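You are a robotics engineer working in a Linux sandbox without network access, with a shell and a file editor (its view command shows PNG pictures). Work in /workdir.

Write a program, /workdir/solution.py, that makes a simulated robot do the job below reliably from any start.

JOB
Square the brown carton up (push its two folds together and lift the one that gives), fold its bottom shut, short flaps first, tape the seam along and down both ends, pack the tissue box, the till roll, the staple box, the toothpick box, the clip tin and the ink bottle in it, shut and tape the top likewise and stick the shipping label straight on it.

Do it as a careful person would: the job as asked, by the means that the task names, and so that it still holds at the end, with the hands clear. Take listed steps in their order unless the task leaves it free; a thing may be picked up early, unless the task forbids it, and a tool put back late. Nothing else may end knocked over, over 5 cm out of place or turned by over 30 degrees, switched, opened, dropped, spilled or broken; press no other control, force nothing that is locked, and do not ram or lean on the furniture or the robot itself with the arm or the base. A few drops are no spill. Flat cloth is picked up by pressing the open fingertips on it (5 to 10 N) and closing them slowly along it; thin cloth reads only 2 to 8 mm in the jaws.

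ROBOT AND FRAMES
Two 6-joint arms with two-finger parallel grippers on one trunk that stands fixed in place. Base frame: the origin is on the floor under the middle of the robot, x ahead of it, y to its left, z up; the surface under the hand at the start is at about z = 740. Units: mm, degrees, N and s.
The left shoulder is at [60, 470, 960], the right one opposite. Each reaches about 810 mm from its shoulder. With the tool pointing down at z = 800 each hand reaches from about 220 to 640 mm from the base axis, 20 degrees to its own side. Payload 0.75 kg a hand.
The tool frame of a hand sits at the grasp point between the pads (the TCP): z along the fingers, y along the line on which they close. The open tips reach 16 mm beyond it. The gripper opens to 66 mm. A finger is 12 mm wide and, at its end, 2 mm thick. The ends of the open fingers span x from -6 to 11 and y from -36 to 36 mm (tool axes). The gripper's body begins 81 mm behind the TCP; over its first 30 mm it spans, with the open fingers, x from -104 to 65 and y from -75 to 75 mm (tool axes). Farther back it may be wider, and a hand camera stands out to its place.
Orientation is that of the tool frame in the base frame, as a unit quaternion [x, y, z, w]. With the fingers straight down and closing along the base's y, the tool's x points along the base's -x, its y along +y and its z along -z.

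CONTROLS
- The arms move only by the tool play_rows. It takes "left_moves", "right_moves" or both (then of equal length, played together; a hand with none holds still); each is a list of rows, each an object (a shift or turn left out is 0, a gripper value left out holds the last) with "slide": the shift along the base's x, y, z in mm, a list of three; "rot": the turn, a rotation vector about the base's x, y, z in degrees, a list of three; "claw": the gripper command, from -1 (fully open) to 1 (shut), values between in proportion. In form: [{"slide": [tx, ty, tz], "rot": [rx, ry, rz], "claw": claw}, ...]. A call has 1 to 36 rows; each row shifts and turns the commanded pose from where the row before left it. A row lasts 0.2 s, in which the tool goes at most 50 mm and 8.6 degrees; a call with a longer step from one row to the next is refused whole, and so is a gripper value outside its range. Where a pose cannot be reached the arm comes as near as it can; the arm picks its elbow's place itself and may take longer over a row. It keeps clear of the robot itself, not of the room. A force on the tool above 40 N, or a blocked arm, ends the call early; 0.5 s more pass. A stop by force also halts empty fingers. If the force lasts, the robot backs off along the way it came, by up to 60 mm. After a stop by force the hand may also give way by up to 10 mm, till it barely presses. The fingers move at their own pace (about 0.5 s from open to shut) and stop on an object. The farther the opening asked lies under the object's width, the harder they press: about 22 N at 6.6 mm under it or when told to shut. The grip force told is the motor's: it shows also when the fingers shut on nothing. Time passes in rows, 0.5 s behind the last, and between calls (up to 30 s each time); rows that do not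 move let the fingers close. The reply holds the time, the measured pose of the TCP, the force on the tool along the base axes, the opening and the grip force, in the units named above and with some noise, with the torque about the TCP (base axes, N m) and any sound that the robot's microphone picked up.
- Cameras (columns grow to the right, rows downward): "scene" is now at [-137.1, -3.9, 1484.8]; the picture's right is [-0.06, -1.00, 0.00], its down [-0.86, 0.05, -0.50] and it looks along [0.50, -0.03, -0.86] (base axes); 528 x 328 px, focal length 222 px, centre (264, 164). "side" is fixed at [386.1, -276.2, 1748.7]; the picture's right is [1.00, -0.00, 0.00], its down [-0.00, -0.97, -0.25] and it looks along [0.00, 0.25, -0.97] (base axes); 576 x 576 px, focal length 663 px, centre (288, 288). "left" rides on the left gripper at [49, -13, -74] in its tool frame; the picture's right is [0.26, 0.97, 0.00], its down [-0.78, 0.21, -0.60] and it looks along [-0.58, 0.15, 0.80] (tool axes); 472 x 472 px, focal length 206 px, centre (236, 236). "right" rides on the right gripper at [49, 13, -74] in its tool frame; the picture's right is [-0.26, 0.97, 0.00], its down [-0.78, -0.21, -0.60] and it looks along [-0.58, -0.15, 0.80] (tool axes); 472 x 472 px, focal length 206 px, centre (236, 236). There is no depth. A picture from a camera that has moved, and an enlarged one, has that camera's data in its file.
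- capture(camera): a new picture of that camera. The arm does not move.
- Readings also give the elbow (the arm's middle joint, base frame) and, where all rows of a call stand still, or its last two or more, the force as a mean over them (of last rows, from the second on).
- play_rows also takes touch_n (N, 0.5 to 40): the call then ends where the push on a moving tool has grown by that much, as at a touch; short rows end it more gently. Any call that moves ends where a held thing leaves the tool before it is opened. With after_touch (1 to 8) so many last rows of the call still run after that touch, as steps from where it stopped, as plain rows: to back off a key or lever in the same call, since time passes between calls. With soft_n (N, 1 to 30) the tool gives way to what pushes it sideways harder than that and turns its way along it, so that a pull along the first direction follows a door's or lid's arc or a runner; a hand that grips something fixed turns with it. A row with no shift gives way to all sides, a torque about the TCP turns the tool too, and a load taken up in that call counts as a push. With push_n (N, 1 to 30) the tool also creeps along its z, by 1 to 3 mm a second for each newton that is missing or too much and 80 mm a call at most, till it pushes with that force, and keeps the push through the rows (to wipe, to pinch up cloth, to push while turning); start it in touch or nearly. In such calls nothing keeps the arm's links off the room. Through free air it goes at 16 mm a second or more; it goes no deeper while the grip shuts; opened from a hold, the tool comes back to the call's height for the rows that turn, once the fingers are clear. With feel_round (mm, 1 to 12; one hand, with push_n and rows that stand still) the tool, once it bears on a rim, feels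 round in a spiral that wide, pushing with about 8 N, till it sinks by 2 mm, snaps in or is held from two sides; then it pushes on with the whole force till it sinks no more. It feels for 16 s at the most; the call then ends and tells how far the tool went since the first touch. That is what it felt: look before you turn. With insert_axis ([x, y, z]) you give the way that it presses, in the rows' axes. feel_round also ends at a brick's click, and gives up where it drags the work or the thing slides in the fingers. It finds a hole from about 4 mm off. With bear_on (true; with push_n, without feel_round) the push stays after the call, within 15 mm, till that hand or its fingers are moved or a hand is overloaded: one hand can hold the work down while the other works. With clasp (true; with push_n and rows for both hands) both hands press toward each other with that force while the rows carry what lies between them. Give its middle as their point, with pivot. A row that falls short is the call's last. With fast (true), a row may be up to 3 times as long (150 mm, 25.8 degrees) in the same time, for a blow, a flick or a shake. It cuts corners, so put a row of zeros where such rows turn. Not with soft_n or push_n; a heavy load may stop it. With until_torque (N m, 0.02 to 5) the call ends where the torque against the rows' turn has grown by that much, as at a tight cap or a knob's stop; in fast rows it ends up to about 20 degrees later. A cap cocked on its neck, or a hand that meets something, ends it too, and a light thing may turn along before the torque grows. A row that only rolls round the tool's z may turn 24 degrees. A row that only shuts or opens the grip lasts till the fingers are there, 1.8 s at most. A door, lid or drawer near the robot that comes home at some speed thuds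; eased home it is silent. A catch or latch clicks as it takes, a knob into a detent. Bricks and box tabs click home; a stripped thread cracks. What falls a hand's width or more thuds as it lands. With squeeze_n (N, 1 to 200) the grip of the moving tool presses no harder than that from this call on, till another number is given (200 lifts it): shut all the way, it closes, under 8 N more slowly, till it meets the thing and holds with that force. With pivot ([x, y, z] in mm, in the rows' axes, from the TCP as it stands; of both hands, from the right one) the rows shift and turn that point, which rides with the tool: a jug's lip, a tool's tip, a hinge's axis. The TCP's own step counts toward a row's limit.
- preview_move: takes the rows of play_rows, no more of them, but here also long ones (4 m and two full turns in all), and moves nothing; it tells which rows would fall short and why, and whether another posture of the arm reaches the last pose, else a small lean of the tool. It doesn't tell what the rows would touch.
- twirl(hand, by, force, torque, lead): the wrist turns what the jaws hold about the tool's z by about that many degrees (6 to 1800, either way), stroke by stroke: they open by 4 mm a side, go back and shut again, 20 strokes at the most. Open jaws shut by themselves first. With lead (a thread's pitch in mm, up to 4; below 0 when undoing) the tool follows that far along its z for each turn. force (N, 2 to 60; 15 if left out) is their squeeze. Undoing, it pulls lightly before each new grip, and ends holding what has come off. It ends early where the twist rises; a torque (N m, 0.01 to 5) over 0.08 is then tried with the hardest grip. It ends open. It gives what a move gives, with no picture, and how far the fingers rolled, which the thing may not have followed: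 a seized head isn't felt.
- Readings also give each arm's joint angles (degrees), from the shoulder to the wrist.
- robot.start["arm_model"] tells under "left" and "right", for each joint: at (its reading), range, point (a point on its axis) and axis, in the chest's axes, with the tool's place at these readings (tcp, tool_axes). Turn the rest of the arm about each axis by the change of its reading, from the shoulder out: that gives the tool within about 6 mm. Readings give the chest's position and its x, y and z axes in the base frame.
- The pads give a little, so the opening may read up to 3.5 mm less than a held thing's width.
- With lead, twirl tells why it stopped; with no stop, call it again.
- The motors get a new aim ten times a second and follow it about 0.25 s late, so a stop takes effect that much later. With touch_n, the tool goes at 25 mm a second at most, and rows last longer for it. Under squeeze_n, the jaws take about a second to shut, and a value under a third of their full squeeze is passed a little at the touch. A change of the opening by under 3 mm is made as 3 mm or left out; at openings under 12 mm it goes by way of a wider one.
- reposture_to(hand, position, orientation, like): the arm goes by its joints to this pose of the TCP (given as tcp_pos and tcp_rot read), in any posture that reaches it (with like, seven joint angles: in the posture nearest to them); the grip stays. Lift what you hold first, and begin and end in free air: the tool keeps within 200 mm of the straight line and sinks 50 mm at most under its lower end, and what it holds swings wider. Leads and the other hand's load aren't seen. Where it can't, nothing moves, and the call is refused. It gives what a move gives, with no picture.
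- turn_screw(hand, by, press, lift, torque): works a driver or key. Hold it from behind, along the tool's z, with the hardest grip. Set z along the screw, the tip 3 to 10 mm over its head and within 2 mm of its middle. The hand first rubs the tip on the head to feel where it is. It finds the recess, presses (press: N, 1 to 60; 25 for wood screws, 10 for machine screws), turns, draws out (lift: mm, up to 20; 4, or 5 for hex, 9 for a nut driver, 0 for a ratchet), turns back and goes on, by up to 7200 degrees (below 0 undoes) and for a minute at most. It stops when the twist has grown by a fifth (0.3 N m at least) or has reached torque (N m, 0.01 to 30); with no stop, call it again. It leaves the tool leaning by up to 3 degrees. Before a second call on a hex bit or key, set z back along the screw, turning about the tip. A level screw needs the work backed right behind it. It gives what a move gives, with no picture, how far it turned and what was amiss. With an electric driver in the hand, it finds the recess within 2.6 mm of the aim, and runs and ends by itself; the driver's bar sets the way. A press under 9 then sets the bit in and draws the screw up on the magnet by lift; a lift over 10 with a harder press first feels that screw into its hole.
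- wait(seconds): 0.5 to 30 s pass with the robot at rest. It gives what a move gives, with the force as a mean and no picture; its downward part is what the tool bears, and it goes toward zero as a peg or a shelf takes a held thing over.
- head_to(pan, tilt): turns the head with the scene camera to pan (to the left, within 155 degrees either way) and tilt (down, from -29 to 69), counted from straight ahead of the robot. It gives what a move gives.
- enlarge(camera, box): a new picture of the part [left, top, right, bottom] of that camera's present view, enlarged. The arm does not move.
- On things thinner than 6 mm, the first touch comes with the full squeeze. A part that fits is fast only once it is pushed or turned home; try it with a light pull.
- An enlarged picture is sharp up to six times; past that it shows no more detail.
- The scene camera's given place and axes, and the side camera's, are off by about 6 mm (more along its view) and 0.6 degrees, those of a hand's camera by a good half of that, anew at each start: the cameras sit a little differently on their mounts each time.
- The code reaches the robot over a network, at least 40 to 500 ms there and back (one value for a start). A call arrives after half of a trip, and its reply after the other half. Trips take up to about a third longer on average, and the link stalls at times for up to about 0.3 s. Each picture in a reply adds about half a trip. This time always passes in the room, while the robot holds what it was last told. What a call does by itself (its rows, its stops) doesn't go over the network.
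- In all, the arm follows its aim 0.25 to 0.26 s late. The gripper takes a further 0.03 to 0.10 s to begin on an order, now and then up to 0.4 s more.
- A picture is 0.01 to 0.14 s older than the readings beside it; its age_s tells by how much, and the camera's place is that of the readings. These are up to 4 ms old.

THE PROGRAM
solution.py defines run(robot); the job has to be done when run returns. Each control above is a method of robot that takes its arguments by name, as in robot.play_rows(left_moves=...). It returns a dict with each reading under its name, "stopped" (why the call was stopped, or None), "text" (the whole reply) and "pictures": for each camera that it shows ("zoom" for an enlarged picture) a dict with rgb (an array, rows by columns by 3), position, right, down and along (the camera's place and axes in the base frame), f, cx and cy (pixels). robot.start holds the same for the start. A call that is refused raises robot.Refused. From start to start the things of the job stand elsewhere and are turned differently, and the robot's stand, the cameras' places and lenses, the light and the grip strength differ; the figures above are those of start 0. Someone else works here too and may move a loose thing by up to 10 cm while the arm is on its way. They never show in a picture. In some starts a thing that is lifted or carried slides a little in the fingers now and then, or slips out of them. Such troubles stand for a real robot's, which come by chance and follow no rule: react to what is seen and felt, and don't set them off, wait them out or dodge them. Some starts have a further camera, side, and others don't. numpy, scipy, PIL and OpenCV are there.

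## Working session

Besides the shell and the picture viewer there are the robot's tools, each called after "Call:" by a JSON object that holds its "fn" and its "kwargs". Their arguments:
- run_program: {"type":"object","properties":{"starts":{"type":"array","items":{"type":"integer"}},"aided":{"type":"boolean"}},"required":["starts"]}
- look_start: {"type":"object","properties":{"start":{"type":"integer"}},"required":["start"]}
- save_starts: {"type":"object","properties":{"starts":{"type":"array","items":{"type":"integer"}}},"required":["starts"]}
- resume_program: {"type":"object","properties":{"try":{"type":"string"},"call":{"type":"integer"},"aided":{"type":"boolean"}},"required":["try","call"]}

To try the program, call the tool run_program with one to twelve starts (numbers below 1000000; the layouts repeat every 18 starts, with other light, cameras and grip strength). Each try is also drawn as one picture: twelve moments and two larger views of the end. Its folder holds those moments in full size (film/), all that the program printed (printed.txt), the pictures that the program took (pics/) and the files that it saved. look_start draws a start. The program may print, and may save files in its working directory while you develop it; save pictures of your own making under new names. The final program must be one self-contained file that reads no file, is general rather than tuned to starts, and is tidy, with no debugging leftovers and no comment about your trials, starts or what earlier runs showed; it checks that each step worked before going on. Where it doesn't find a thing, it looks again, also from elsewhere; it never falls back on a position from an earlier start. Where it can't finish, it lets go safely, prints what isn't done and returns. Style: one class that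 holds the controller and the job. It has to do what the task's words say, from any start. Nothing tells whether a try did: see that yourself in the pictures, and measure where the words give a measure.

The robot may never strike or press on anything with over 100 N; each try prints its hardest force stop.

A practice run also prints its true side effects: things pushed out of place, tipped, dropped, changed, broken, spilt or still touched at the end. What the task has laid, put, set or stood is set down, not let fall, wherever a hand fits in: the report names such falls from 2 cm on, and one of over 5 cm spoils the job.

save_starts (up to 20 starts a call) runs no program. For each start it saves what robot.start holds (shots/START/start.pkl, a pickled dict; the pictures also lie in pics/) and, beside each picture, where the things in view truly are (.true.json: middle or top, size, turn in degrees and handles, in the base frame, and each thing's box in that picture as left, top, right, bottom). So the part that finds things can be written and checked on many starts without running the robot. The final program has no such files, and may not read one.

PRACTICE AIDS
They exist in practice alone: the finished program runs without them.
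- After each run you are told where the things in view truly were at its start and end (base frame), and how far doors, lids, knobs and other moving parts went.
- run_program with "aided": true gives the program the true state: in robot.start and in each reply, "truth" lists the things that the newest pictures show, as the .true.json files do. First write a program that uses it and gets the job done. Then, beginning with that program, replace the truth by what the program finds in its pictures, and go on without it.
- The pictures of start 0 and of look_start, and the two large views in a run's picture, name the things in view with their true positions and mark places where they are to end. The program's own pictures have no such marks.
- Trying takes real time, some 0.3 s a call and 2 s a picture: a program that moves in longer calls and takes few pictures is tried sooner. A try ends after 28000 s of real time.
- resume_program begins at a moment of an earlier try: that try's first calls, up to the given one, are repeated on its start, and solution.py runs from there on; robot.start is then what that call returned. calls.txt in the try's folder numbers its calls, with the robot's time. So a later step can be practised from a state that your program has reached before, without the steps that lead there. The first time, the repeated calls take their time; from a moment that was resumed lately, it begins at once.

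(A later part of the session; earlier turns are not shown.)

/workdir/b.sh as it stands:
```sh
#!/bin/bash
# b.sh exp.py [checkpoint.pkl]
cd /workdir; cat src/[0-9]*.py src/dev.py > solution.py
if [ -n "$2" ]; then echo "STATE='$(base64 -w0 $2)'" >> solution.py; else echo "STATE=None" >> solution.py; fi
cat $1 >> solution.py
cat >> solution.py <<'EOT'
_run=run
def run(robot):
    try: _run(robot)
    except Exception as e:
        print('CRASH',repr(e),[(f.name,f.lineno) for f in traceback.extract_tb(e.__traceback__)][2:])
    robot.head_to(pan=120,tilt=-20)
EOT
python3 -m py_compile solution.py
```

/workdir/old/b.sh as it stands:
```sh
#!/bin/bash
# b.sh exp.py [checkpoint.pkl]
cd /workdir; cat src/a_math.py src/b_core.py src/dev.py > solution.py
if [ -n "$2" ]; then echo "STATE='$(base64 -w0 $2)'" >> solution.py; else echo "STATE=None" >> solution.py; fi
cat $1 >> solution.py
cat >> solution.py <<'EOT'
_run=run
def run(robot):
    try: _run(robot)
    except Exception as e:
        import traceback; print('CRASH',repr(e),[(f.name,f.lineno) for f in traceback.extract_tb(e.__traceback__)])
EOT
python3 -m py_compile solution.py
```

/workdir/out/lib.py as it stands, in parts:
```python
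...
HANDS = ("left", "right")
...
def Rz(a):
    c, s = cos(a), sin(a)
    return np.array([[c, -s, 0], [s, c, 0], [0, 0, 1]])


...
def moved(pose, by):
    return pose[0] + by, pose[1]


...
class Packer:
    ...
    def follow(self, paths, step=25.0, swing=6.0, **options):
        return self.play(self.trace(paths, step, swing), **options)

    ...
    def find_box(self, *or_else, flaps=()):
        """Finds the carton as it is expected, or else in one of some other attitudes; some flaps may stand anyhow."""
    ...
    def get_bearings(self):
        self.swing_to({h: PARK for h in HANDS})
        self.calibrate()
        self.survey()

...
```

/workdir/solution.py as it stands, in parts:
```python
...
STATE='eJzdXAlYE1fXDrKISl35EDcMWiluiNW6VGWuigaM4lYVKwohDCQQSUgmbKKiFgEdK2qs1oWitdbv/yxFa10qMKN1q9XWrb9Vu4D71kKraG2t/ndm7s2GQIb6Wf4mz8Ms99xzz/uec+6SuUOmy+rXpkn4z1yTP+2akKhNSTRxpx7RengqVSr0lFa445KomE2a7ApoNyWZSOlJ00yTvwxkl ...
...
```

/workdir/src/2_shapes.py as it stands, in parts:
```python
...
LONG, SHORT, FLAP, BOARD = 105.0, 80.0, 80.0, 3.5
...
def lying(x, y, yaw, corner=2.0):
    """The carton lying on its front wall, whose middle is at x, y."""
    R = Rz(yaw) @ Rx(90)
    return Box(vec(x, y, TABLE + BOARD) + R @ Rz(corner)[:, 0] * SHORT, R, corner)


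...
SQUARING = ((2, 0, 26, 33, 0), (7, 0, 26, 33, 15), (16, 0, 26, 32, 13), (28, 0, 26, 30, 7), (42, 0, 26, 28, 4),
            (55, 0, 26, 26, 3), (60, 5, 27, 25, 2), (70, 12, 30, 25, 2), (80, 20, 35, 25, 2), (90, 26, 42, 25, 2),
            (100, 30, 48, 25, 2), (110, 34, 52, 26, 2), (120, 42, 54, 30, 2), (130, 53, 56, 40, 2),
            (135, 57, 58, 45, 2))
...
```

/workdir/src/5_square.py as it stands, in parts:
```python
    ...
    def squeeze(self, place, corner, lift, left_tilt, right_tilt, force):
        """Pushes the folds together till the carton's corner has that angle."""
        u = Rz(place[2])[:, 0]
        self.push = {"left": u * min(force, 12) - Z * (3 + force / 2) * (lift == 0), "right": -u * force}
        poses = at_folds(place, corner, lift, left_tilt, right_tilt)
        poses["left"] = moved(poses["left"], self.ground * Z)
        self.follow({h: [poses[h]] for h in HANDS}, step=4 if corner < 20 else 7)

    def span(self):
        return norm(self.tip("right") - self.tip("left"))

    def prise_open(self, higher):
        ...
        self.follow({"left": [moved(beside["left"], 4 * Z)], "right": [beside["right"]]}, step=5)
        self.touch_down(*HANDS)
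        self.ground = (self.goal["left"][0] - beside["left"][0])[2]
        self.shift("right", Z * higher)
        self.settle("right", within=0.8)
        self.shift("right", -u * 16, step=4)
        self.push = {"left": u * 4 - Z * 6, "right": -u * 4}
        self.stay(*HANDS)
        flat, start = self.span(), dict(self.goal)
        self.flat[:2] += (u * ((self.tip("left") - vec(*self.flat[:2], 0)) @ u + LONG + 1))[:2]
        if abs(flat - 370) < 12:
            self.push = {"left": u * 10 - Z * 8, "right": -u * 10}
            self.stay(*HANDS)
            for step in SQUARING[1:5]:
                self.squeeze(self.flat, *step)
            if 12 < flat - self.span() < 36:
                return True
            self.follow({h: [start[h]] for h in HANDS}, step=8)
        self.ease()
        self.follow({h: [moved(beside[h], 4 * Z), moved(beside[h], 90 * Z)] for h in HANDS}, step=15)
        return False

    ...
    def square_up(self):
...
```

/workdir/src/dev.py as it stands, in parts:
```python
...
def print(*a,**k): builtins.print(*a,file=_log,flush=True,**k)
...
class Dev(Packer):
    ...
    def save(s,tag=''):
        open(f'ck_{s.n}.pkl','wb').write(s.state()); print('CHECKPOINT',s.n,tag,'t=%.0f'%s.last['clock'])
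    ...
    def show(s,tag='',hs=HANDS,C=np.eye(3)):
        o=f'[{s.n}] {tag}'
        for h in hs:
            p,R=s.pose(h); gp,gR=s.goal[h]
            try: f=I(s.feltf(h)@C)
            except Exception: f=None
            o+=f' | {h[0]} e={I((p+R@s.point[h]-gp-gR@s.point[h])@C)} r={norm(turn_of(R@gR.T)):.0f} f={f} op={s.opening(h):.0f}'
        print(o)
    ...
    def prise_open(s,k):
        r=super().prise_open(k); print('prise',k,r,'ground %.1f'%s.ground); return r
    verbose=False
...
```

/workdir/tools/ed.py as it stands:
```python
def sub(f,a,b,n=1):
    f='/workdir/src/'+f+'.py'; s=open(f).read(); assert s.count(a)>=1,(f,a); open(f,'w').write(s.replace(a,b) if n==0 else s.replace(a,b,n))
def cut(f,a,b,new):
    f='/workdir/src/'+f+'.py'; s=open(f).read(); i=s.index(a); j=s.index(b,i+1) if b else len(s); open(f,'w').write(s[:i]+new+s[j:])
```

View /workdir/out/m.png

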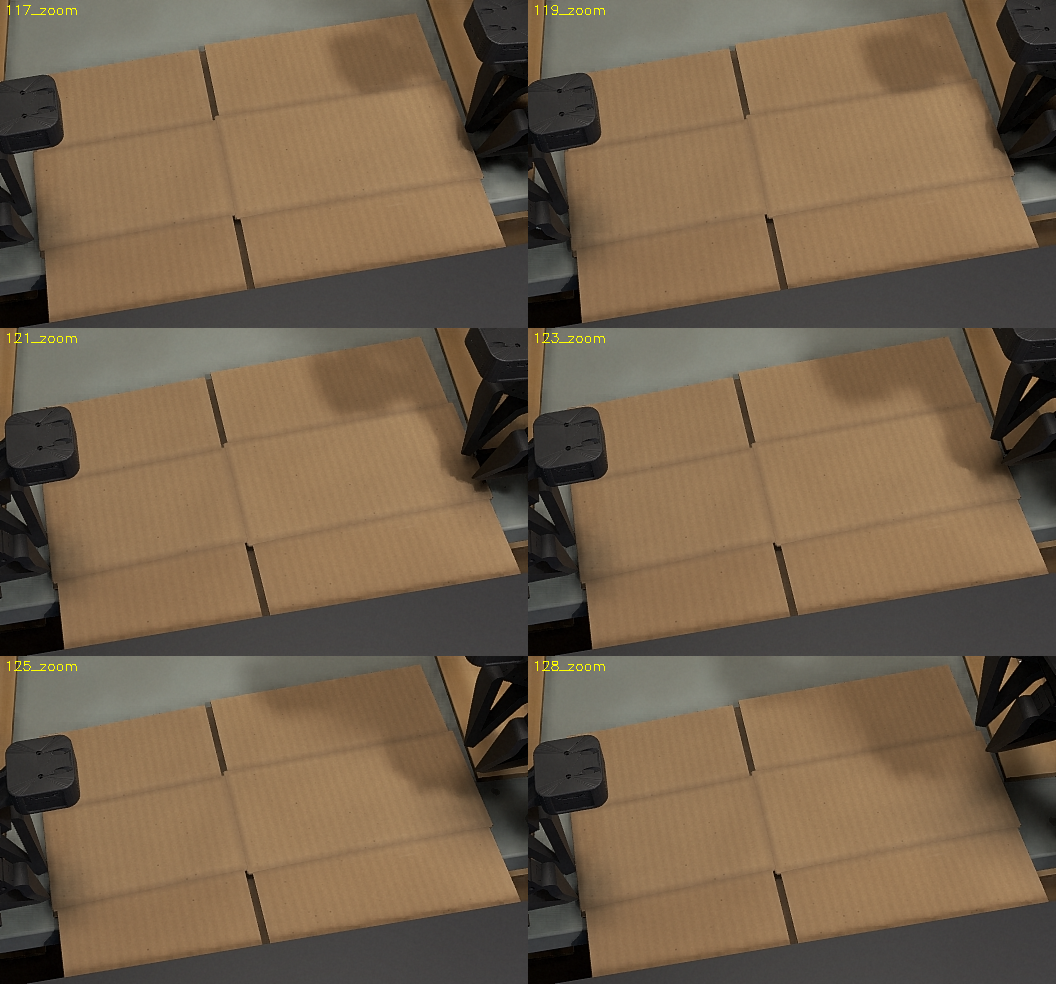

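```bash
cd /workdir && cat > /tmp/e.py <<'EOF'
exec(open('/workdir/tools/ed.py').read())
sub('5_square','''        poses["left"] = moved(poses["left"], self.ground * Z)
        self.follow({h: [poses[h]] for h in HANDS}, step=4 if corner < 20 else 7)
''','''        self.follow({"left": [moved(poses["left"], self.ground * Z)], "right": [moved(poses["right"], -u * self.dent * force / 15)]},
                    step=4 if corner < 20 else 7)
''')
sub('5_square','''        flat, start = self.span(), dict(self.goal)
''','''        start = dict(self.goal)
''')
sub('5_square','''        if abs(flat - 370) < 12:
''','''        if abs(self.span() - 2 * (LONG + SHORT)) < 14:
''')
sub('5_square','''            for step in SQUARING[1:5]:
                self.squeeze(self.flat, *step)
            if 12 < flat - self.span() < 36:
''','''            self.dent = np.clip(2 * (LONG + SHORT) - self.span(), -8, 10)
            for step in SQUARING[1:5]:
                self.squeeze(self.flat, *step)
            self.find_box(lying(*self.flat, SQUARING[4][0]))
            if self.box.corner > 25:
''')
sub('dev',"'ground %.1f'%s.ground","'ground %.1f dent %.0f'%(s.ground,s.__dict__.get('dent',99))")
EOF
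python3 /tmp/e.py; cat > e.py <<'EOF'
def run(robot):
    b=Dev(robot,STATE)
    f=Dev.squeeze
    def g(s,p,*a):
        f(s,p,*a)
        if a[0] in(7,16): s.show(C=Rz(s.flat[2]))
    Dev.squeeze=g
    b.get_bearings(); b.save('sq'); b.square_up(); print('DONE')
EOF
./b.sh e.py; grep -h "^prise" runs/11[03]_*/log.txt runs/125*/log.txt | sort | cut -d' ' -f1-3 | uniq -c
```

```text
      1 prise 0 True
      2 prise 0.5 False
     28 prise 0.5 True
      1 prise 1 True
      4 prise 2 True
      1 prise 3 True
```

Call:
{"fn": "run_program", "kwargs": {"starts": [57,70,52], "aided": true}}

```text
start 57: the program ran to its end; ended at 232 s after 133 calls; force stops 0; side effects: none; picture: runs/131_start57/film.png
truly, at the start (base frame, mm): brown carton middle [462.0, -32.0, 742.0], turned -90.0 degrees; tissue box middle [451.0, 301.0, 768.0], turned -5.0 degrees; brown carton inside top [417.0, -31.0, 823.0], turned -90.0 degrees; till roll middle [438.0, 145.0, 776.0], turned -95.0 degrees; staple box middle [354.0, 308.0, 761.0], turned -5.0 degrees; toothpick box middle [341.0, 153.0, 763.0], turned -5.0 degrees; clip tin middle [348.0, 231.0, 762.0], turned -95.0 degrees; ink bottle middle [444.0, 223.0, 779.0], turned -95.0 degrees; shipping label middle [559.0, 213.0, 823.0], turned -95.0 degrees; brown carton left bottom flap middle [374.0, -6.0, 748.0], turned to 0.0 degrees (shut 90.0, open 0.0); brown carton front bottom flap middle [370.0, -31.0, 742.0], turned to 0.0 degrees (shut 90.0, open 0.0); brown carton back bottom flap middle [370.0, -191.0, 751.0], turned to 0.0 degrees (shut 90.0, open 0.0); goods board middle [479.0, 220.0, 744.0], turned -95.0 degrees; brown carton left wall middle [462.0, -6.0, 748.0], turned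 to 2.0 degrees (shut 90.0, open 0.0); brown carton back wall middle [462.0, -191.0, 751.0], turned to 178.0 degrees (shut 90.0, open 0.0); label feeder middle [585.0, 211.0, 785.0], turned -95.0 degrees
truly, at the end (base frame, mm): brown carton middle [303.0, -130.0, 871.0], turned -76.0 degrees; tissue box middle [451.0, 301.0, 768.0], turned -5.0 degrees; brown carton inside top [382.0, -110.0, 916.0], turned -76.0 degrees; till roll middle [438.0, 145.0, 776.0], turned -95.0 degrees; staple box middle [354.0, 308.0, 761.0], turned -5.0 degrees; toothpick box middle [341.0, 153.0, 763.0], turned -5.0 degrees; clip tin middle [348.0, 231.0, 762.0], turned -95.0 degrees; ink bottle middle [444.0, 223.0, 779.0], turned -95.0 degrees; shipping label middle [559.0, 213.0, 823.0], turned -95.0 degrees; brown carton back bottom flap middle [465.0, -151.0, 963.0], turned to 0.4 degrees (shut 90.0, open 0.0); brown carton right bottom flap middle [410.0, -244.0, 959.0], turned to -0.0 degrees (shut 90.0, open 0.0); brown carton back wall middle [465.0, -151.0, 871.0], turned to 112.5 degrees (shut 90.0, open 0.0); brown carton left bottom flap middle [358.0, -37.0, 959.0], turned to 0.0 degrees (shut 90.0, open 0.0); brown carton front bottom flap middle [303.0, -130.0, 963.0], turned to 0.1 degrees (shut 90.0, open 0.0); brown carton right wall middle [410.0, -244.0, 871.0], turned to 67.5 degrees (shut 90.0, open 0.0); brown carton left wall middle [358.0, -37.0, 871.0], turned to 67.5 degrees (shut 90.0, open 0.0)
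truly, parts that move: brown carton left bottom flap turns from 90 (shut) to 0 (open) degrees: 0 at the start, 0 to 0 on the way, 0 at the end; brown carton front bottom flap turns from 90 (shut) to 0 (open) degrees: 0 at the start, 0 to 0.1 on the way, 0.1 at the end; brown carton back bottom flap turns from 90 (shut) to 0 (open) degrees: 0 at the start, -7.2 to 0.6 on the way, 0.4 at the end; brown carton left wall turns from 90 (shut) to 0 (open) degrees: 2 at the start, 2 to 135 on the way, 67.5 at the end; brown carton back wall turns from 90 (shut) to 0 (open) degrees: 178 at the start, 45 to 178 on the way, 112.5 at the end; brown carton left top flap turns from 90 (shut) to 0 (open) degrees: 0 at the start, 0 to 0 on the way, 0 at the end; brown carton front top flap turns from 90 (shut) to 0 (open) degrees: 0 at the start, 0 to 0.1 on the way, 0.1 at the end; brown carton right bottom flap turns from 90 (shut) to 0 (open) degrees: -0 at the start, -0 to -0 on the way, -0 at the end

start 70: the program ran to its end; ended at 312 s after 156 calls; force stops 0; side effects: none; picture: runs/131_start70/film.png
truly, at the start (base frame, mm): tissue box middle [549.0, 165.0, 768.0], turned -105.0 degrees; brown carton inside top [495.0, -169.0, 823.0], turned -109.0 degrees; till roll middle [398.0, 206.0, 776.0], turned 165.0 degrees; staple box middle [574.0, 259.0, 761.0], turned -105.0 degrees; toothpick box middle [423.0, 300.0, 763.0], turned -105.0 degrees; clip tin middle [499.0, 279.0, 762.0], turned 165.0 degrees; ink bottle middle [473.0, 186.0, 779.0], turned 165.0 degrees; shipping label middle [443.0, 75.0, 823.0], turned 165.0 degrees; brown carton left bottom flap middle [463.0, -132.0, 748.0], turned to 0.0 degrees (shut 90.0, open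 0.0); brown carton front bottom flap middle [451.0, -154.0, 742.0], turned to 0.0 degrees (shut 90.0, open 0.0); label feeder middle [437.0, 50.0, 785.0], turned 165.0 degrees; brown carton back bottom flap middle [400.0, -306.0, 751.0], turned to 0.0 degrees (shut 90.0, open 0.0); goods board middle [464.0, 152.0, 744.0], turned 165.0 degrees; brown carton left wall middle [545.0, -159.0, 748.0], turned to 2.0 degrees (shut 90.0, open 0.0); brown carton back wall middle [487.0, -335.0, 751.0], turned to 178.0 degrees (shut 90.0, open 0.0); brown carton left top flap middle [628.0, -187.0, 748.0], turned to 0.0 degrees (shut 90.0, open 0.0)
truly, at the end (base frame, mm): brown carton middle [342.0, -216.0, 871.0], turned -77.0 degrees; tissue box middle [549.0, 165.0, 768.0], turned -105.0 degrees; brown carton inside top [422.0, -197.0, 916.0], turned -77.0 degrees; till roll middle [398.0, 206.0, 776.0], turned 165.0 degrees; staple box middle [574.0, 259.0, 761.0], turned -105.0 degrees; toothpick box middle [423.0, 300.0, 763.0], turned -105.0 degrees; clip tin middle [499.0, 279.0, 762.0], turned 165.0 degrees; ink bottle middle [473.0, 186.0, 779.0], turned 165.0 degrees; shipping label middle [443.0, 75.0, 823.0], turned 165.0 degrees; brown carton back bottom flap middle [505.0, -201.0, 963.0], turned to 0.8 degrees (shut 90.0, open 0.0); brown carton right bottom flap middle [447.0, -313.0, 959.0], turned to -0.0 degrees (shut 90.0, open 0.0); brown carton left bottom flap middle [400.0, -105.0, 959.0], turned to 1.4 degrees (shut 90.0, open 0.0); brown carton back wall middle [505.0, -201.0, 871.0], turned to 98.2 degrees (shut 90.0, open 0.0); brown carton front bottom flap middle [342.0, -216.0, 963.0], turned to -0.6 degrees (shut 90.0, open 0.0); brown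 carton right wall middle [448.0, -313.0, 871.0], turned to 81.8 degrees (shut 90.0, open 0.0); brown carton left wall middle [400.0, -104.0, 871.0], turned to 81.8 degrees (shut 90.0, open 0.0)
truly, parts that move: brown carton left bottom flap turns from 90 (shut) to 0 (open) degrees: 0 at the start, 0 to 4 on the way, 1.4 at the end; brown carton front bottom flap turns from 90 (shut) to 0 (open) degrees: 0 at the start, -3.9 to 0.1 on the way, -0.6 at the end; brown carton back bottom flap turns from 90 (shut) to 0 (open) degrees: 0 at the start, -8.1 to 1 on the way, 0.8 at the end; brown carton left wall turns from 90 (shut) to 0 (open) degrees: 2 at the start, 2 to 135 on the way, 81.8 at the end; brown carton back wall turns from 90 (shut) to 0 (open) degrees: 178 at the start, 45 to 178 on the way, 98.2 at the end; brown carton left top flap turns from 90 (shut) to 0 (open) degrees: 0 at the start, 0 to 0 on the way, 0 at the end; brown carton back top flap turns from 90 (shut) to 0 (open) degrees: 0 at the start, 0 to 0 on the way, 0 at the end; brown carton right bottom flap turns from 90 (shut) to 0 (open) degrees: -0 at the start, -0 to -0 on the way, -0 at the end

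start 52: the program ran to its end; ended at 264 s after 141 calls; force stops 0; side effects: none; picture: runs/131_start52/film.png
truly, at the start (base frame, mm): tissue box middle [549.0, 165.0, 768.0], turned -105.0 degrees; brown carton inside top [495.0, -169.0, 823.0], turned -109.0 degrees; till roll middle [398.0, 206.0, 776.0], turned 165.0 degrees; staple box middle [574.0, 259.0, 761.0], turned -105.0 degrees; toothpick box middle [423.0, 300.0, 763.0], turned -105.0 degrees; clip tin middle [499.0, 279.0, 762.0], turned 165.0 degrees; ink bottle middle [473.0, 186.0, 779.0], turned 165.0 degrees; shipping label middle [443.0, 75.0, 823.0], turned 165.0 degrees; label feeder middle [437.0, 50.0, 785.0], turned 165.0 degrees; goods board middle [464.0, 152.0, 744.0], turned 165.0 degrees; brown carton left bottom flap middle [463.0, -132.0, 748.0], turned to 0.0 degrees (shut 90.0, open 0.0); brown carton front bottom flap middle [451.0, -154.0, 742.0], turned to 0.0 degrees (shut 90.0, open 0.0); brown carton back bottom flap middle [400.0, -306.0, 751.0], turned to 0.0 degrees (shut 90.0, open 0.0); brown carton left wall middle [545.0, -159.0, 748.0], turned to 2.0 degrees (shut 90.0, open 0.0); brown carton back wall middle [487.0, -335.0, 751.0], turned to 178.0 degrees (shut 90.0, open 0.0)
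truly, at the end (base frame, mm): brown carton middle [333.0, -211.0, 871.0], turned -75.0 degrees; tissue box middle [549.0, 165.0, 768.0], turned -105.0 degrees; brown carton inside top [412.0, -190.0, 916.0], turned -75.0 degrees; till roll middle [398.0, 206.0, 776.0], turned 165.0 degrees; staple box middle [574.0, 259.0, 761.0], turned -105.0 degrees; toothpick box middle [423.0, 300.0, 763.0], turned -105.0 degrees; clip tin middle [499.0, 279.0, 762.0], turned 165.0 degrees; ink bottle middle [473.0, 186.0, 779.0], turned 165.0 degrees; shipping label middle [443.0, 75.0, 823.0], turned 165.0 degrees; brown carton back bottom flap middle [495.0, -193.0, 963.0], turned to 1.2 degrees (shut 90.0, open 0.0); brown carton right bottom flap middle [442.0, -305.0, 959.0], turned to -0.0 degrees (shut 90.0, open 0.0); brown carton left bottom flap middle [387.0, -100.0, 959.0], turned to 1.4 degrees (shut 90.0, open 0.0); brown carton back wall middle [496.0, -193.0, 871.0], turned to 99.0 degrees (shut 90.0, open 0.0); brown carton front bottom flap middle [333.0, -211.0, 963.0], turned to -0.3 degrees (shut 90.0, open 0.0); brown carton right wall middle [442.0, -305.0, 871.0], turned to 81.0 degrees (shut 90.0, open 0.0); brown carton left wall middle [387.0, -99.0, 871.0], turned to 81.0 degrees (shut 90.0, open 0.0)
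truly, parts that move: brown carton left bottom flap turns from 90 (shut) to 0 (open) degrees: 0 at the start, 0 to 1.8 on the way, 1.4 at the end; brown carton front bottom flap turns from 90 (shut) to 0 (open) degrees: 0 at the start, -1.5 to 0 on the way, -0.3 at the end; brown carton back bottom flap turns from 90 (shut) to 0 (open) degrees: 0 at the start, -7.3 to 1.6 on the way, 1.2 at the end; brown carton left wall turns from 90 (shut) to 0 (open) degrees: 2 at the start, 2 to 135 on the way, 81 at the end; brown carton back wall turns from 90 (shut) to 0 (open) degrees: 178 at the start, 45 to 178 on the way, 99 at the end; brown carton back top flap turns from 90 (shut) to 0 (open) degrees: 0 at the start, 0 to 0 on the way, 0 at the end; brown carton right bottom flap turns from 90 (shut) to 0 (open) degrees: -0 at the start, -0 to -0 on the way, -0 at the end; brown carton left top flap turns from 90 (shut) to 0 (open) degrees: 0 at the start, 0 to 0 on the way, 0 at the end
```

```bash
cd /workdir && for r in runs/131_*; do echo $r; grep -v "release\|CHECK\|views" $r/log.txt | sed 's/  */ /g' | cut -c1-150; done
```

```text
runs/131_start52
[74] box L [ 420 -273 -110 2 0 0 0 0] q=0.67 off [ 6 0 -2 0] err [0 3 1 0 0 0 0 0] dz 0
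[76] RESYNC left [-0.3 -0.9 2.1 0.5 -0.9 -0.5]
 [83] TEXT left hand out of reach, approached as far as the arm can: row 1 (row 1: the arm would meet the robot's body; short by 3.0 mm and 0.0 degree
[85] box L [ 366 -280 -92 2 0 0 0 0] q=0.66 off [ 0 4 -2 0] err [ 0 2 1 0 1 0 0 -2] dz -0
[86] RESYNC left [ 2.2 -1.7 1.1 -0.5 -0.7 2. ]
[101] | l e=[-1 2 -1] r=0 f=[ 11 -1 -13] op=24 | r e=[-1 1 4] r=1 f=[-16 -1 -7] op=24
[102] | l e=[-1 2 -1] r=0 f=[ 11 -1 -12] op=24 | r e=[-2 2 4] r=1 f=[-13 -2 -7] op=24
[105] box L [ 371 -258 -91 39 0 0 0 0] q=0.56x2 off [ 4 23 0 36] err [ 3 1 1 2 1 0 0 -2] dz -5
prise 0.5 True ground 4.4 dent 10
[115] th=135 span=149 | l e=[ 2 0 -5] r=1 f=[-2 -1 3] op=24 | r e=[4 2 2] r=1 f=[-6 2 -6] op=24
[128] RESYNC right [ 2.1 -0.2 -0.8 1.9 1.3 -0.3]
 [133] STOP stopped in row 2 (right hand): the held thing left the tool; the commanded pose is now the measured one
[133] RESYNC right [-0.7 -0.8 -0.9 0.3 -0.1 -0.9]
[140] box U [ 415 -200 -74 81 0 0 1 1] q=0.70x2 off [-5 0 1 2] err [1 2 1 0 1 0 0 0] dz -1
DONE
runs/131_start57
[94] | l e=[1 0 0] r=1 f=[ 13 1 -13] op=24 | r e=[1 1 1] r=1 f=[-14 -4 -2] op=24
[95] | l e=[1 0 0] r=1 f=[13 1 -9] op=24 | r e=[-1 0 3] r=1 f=[-10 -4 0] op=24
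[98] box L [331 -86 -89 40 0 0 0 0] q=0.67x2 off [ 4 28 0 38] err [-1 -1 0 1 0 0 0 0] dz -3
prise 0.5 True ground 2.2 dent 10
[108] th=135 span=146 | l e=[ 1 -2 -6] r=1 f=[ 0 -1 7] op=24 | r e=[0 1 4] r=0 f=[ 2 -2 3] op=24
[119] box L [ 397 -122 -90 76 0 0 0 0] q=0.69x4 off [-9 2 0 -2] err [-4 0 0 0 0 0 0 0] dz 0
[132] box U [ 382 -141 -76 68 -1 0 2 5] q=0.68x2 off [ 2 9 -1 -8] err [-2 -1 0 0 -1 0 1 5] dz -1
DONE
runs/131_start70
[73] box L [ 415 -277 -109 2 0 0 0 0] q=0.64 off [ 1 -5 -1 0] err [0 5 1 0 0 0 0 0] dz 0
[83] box L [ 373 -283 -115 2 0 0 0 0] q=0.62x2 off [ 5 -1 -26 0] err [0 4 1 0 0 0 0 0] dz 0
 [90] TEXT left hand out of reach, approached as far as the arm can: row 2 (row 2: the arm would meet the robot's body; short by 4.0 mm and 0.0 degree
[92] box L [ 370 -272 -98 2 0 0 0 0] q=0.64 off [ 1 9 -9 0] err [ 0 4 1 0 0 0 0 -1] dz -0
[93] RESYNC left [ 2.3 -1.4 1.9 0.5 -1.2 1. ]
[102] box L [ 360 -284 -92 2 0 0 0 0] q=0.65 off [-4 -2 -2 0] err [ 0 4 1 0 1 0 0 -1] dz -0
[117] | l e=[-1 0 0] r=1 f=[ 15 1 -19] op=23 | r e=[-1 3 2] r=1 f=[-13 -4 1] op=24
[118] | l e=[-1 0 -1] r=1 f=[ 17 2 -19] op=23 | r e=[-2 2 3] r=1 f=[-11 -4 -2] op=24
[121] box L [ 362 -260 -92 40 0 0 0 0] q=0.63x2 off [ 2 24 0 38] err [ 1 3 1 1 1 0 0 -1] dz -3
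prise 0.5 True ground 4.1 dent 10
[131] th=135 span=150 | l e=[ 1 4 -1] r=1 f=[ 7 1 -1] op=24 | r e=[3 5 6] r=1 f=[-3 0 -4] op=24
[142] box L [ 375 -256 -92 78 0 0 0 0] q=0.66x4 off [-3 4 0 0] err [-1 4 1 0 0 0 0 0] dz -0
 [148] STOP stopped in row 2 (right hand): the held thing left the tool; the commanded pose is now the measured one
[148] RESYNC right [ 0.7 -1. -0.1 0.9 0.3 -0.7]
[155] box U [ 424 -204 -76 82 0 0 0 1] q=0.74x2 off [ 4 -4 -1 3] err [0 4 1 0 1 0 0 0] dz -1
DONE
```

```bash
cd /workdir && ls && wc -l src/*.py && cat b.sh && cat full.py
```

```text
__pycache__
b.sh
ck.sh
dry.sh
e.py
full.py
kin.py
l.sh
lib0.py
old
out
pics
r.sh
runs
shots
solution.py
src
start0
t.sh
tools
v.sh
   205 src/1_math.py
   210 src/2_shapes.py
   311 src/2_sight.py
   272 src/3_motion.py
   241 src/4_look.py
   192 src/5_square.py
   172 src/6_fold.py
   236 src/7_tape.py
   220 src/8_pack.py
    94 src/9_label.py
   200 src/dev.py
  2353 total
#!/bin/bash
# b.sh exp.py [checkpoint.pkl]
cd /workdir; cat src/[0-9]*.py src/dev.py > solution.py
if [ -n "$2" ]; then echo "STATE='$(base64 -w0 $2)'" >> solution.py; else echo "STATE=None" >> solution.py; fi
cat $1 >> solution.py
cat >> solution.py <<'EOT'
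_run=run
def run(robot):
    try: _run(robot)
    except Exception as e:
        print('CRASH',repr(e),[(f.name,f.lineno) for f in traceback.extract_tb(e.__traceback__)][2:])
    robot.head_to(pan=120,tilt=-20)
EOT
python3 -m py_compile solution.py
def run(robot):
    b=Dev(robot,STATE)
    S=['get_bearings','square_up','shut','tape','turn_over','pack','shut','tape','label_box']
    for k in range(b.__dict__.get('stage',0),len(S)):
        b.stage=k
        if k: b.save(S[k])
        getattr(b,S[k])()
    b.peek('scene',b.on_top(0,0),130); print('ALL DONE')
```

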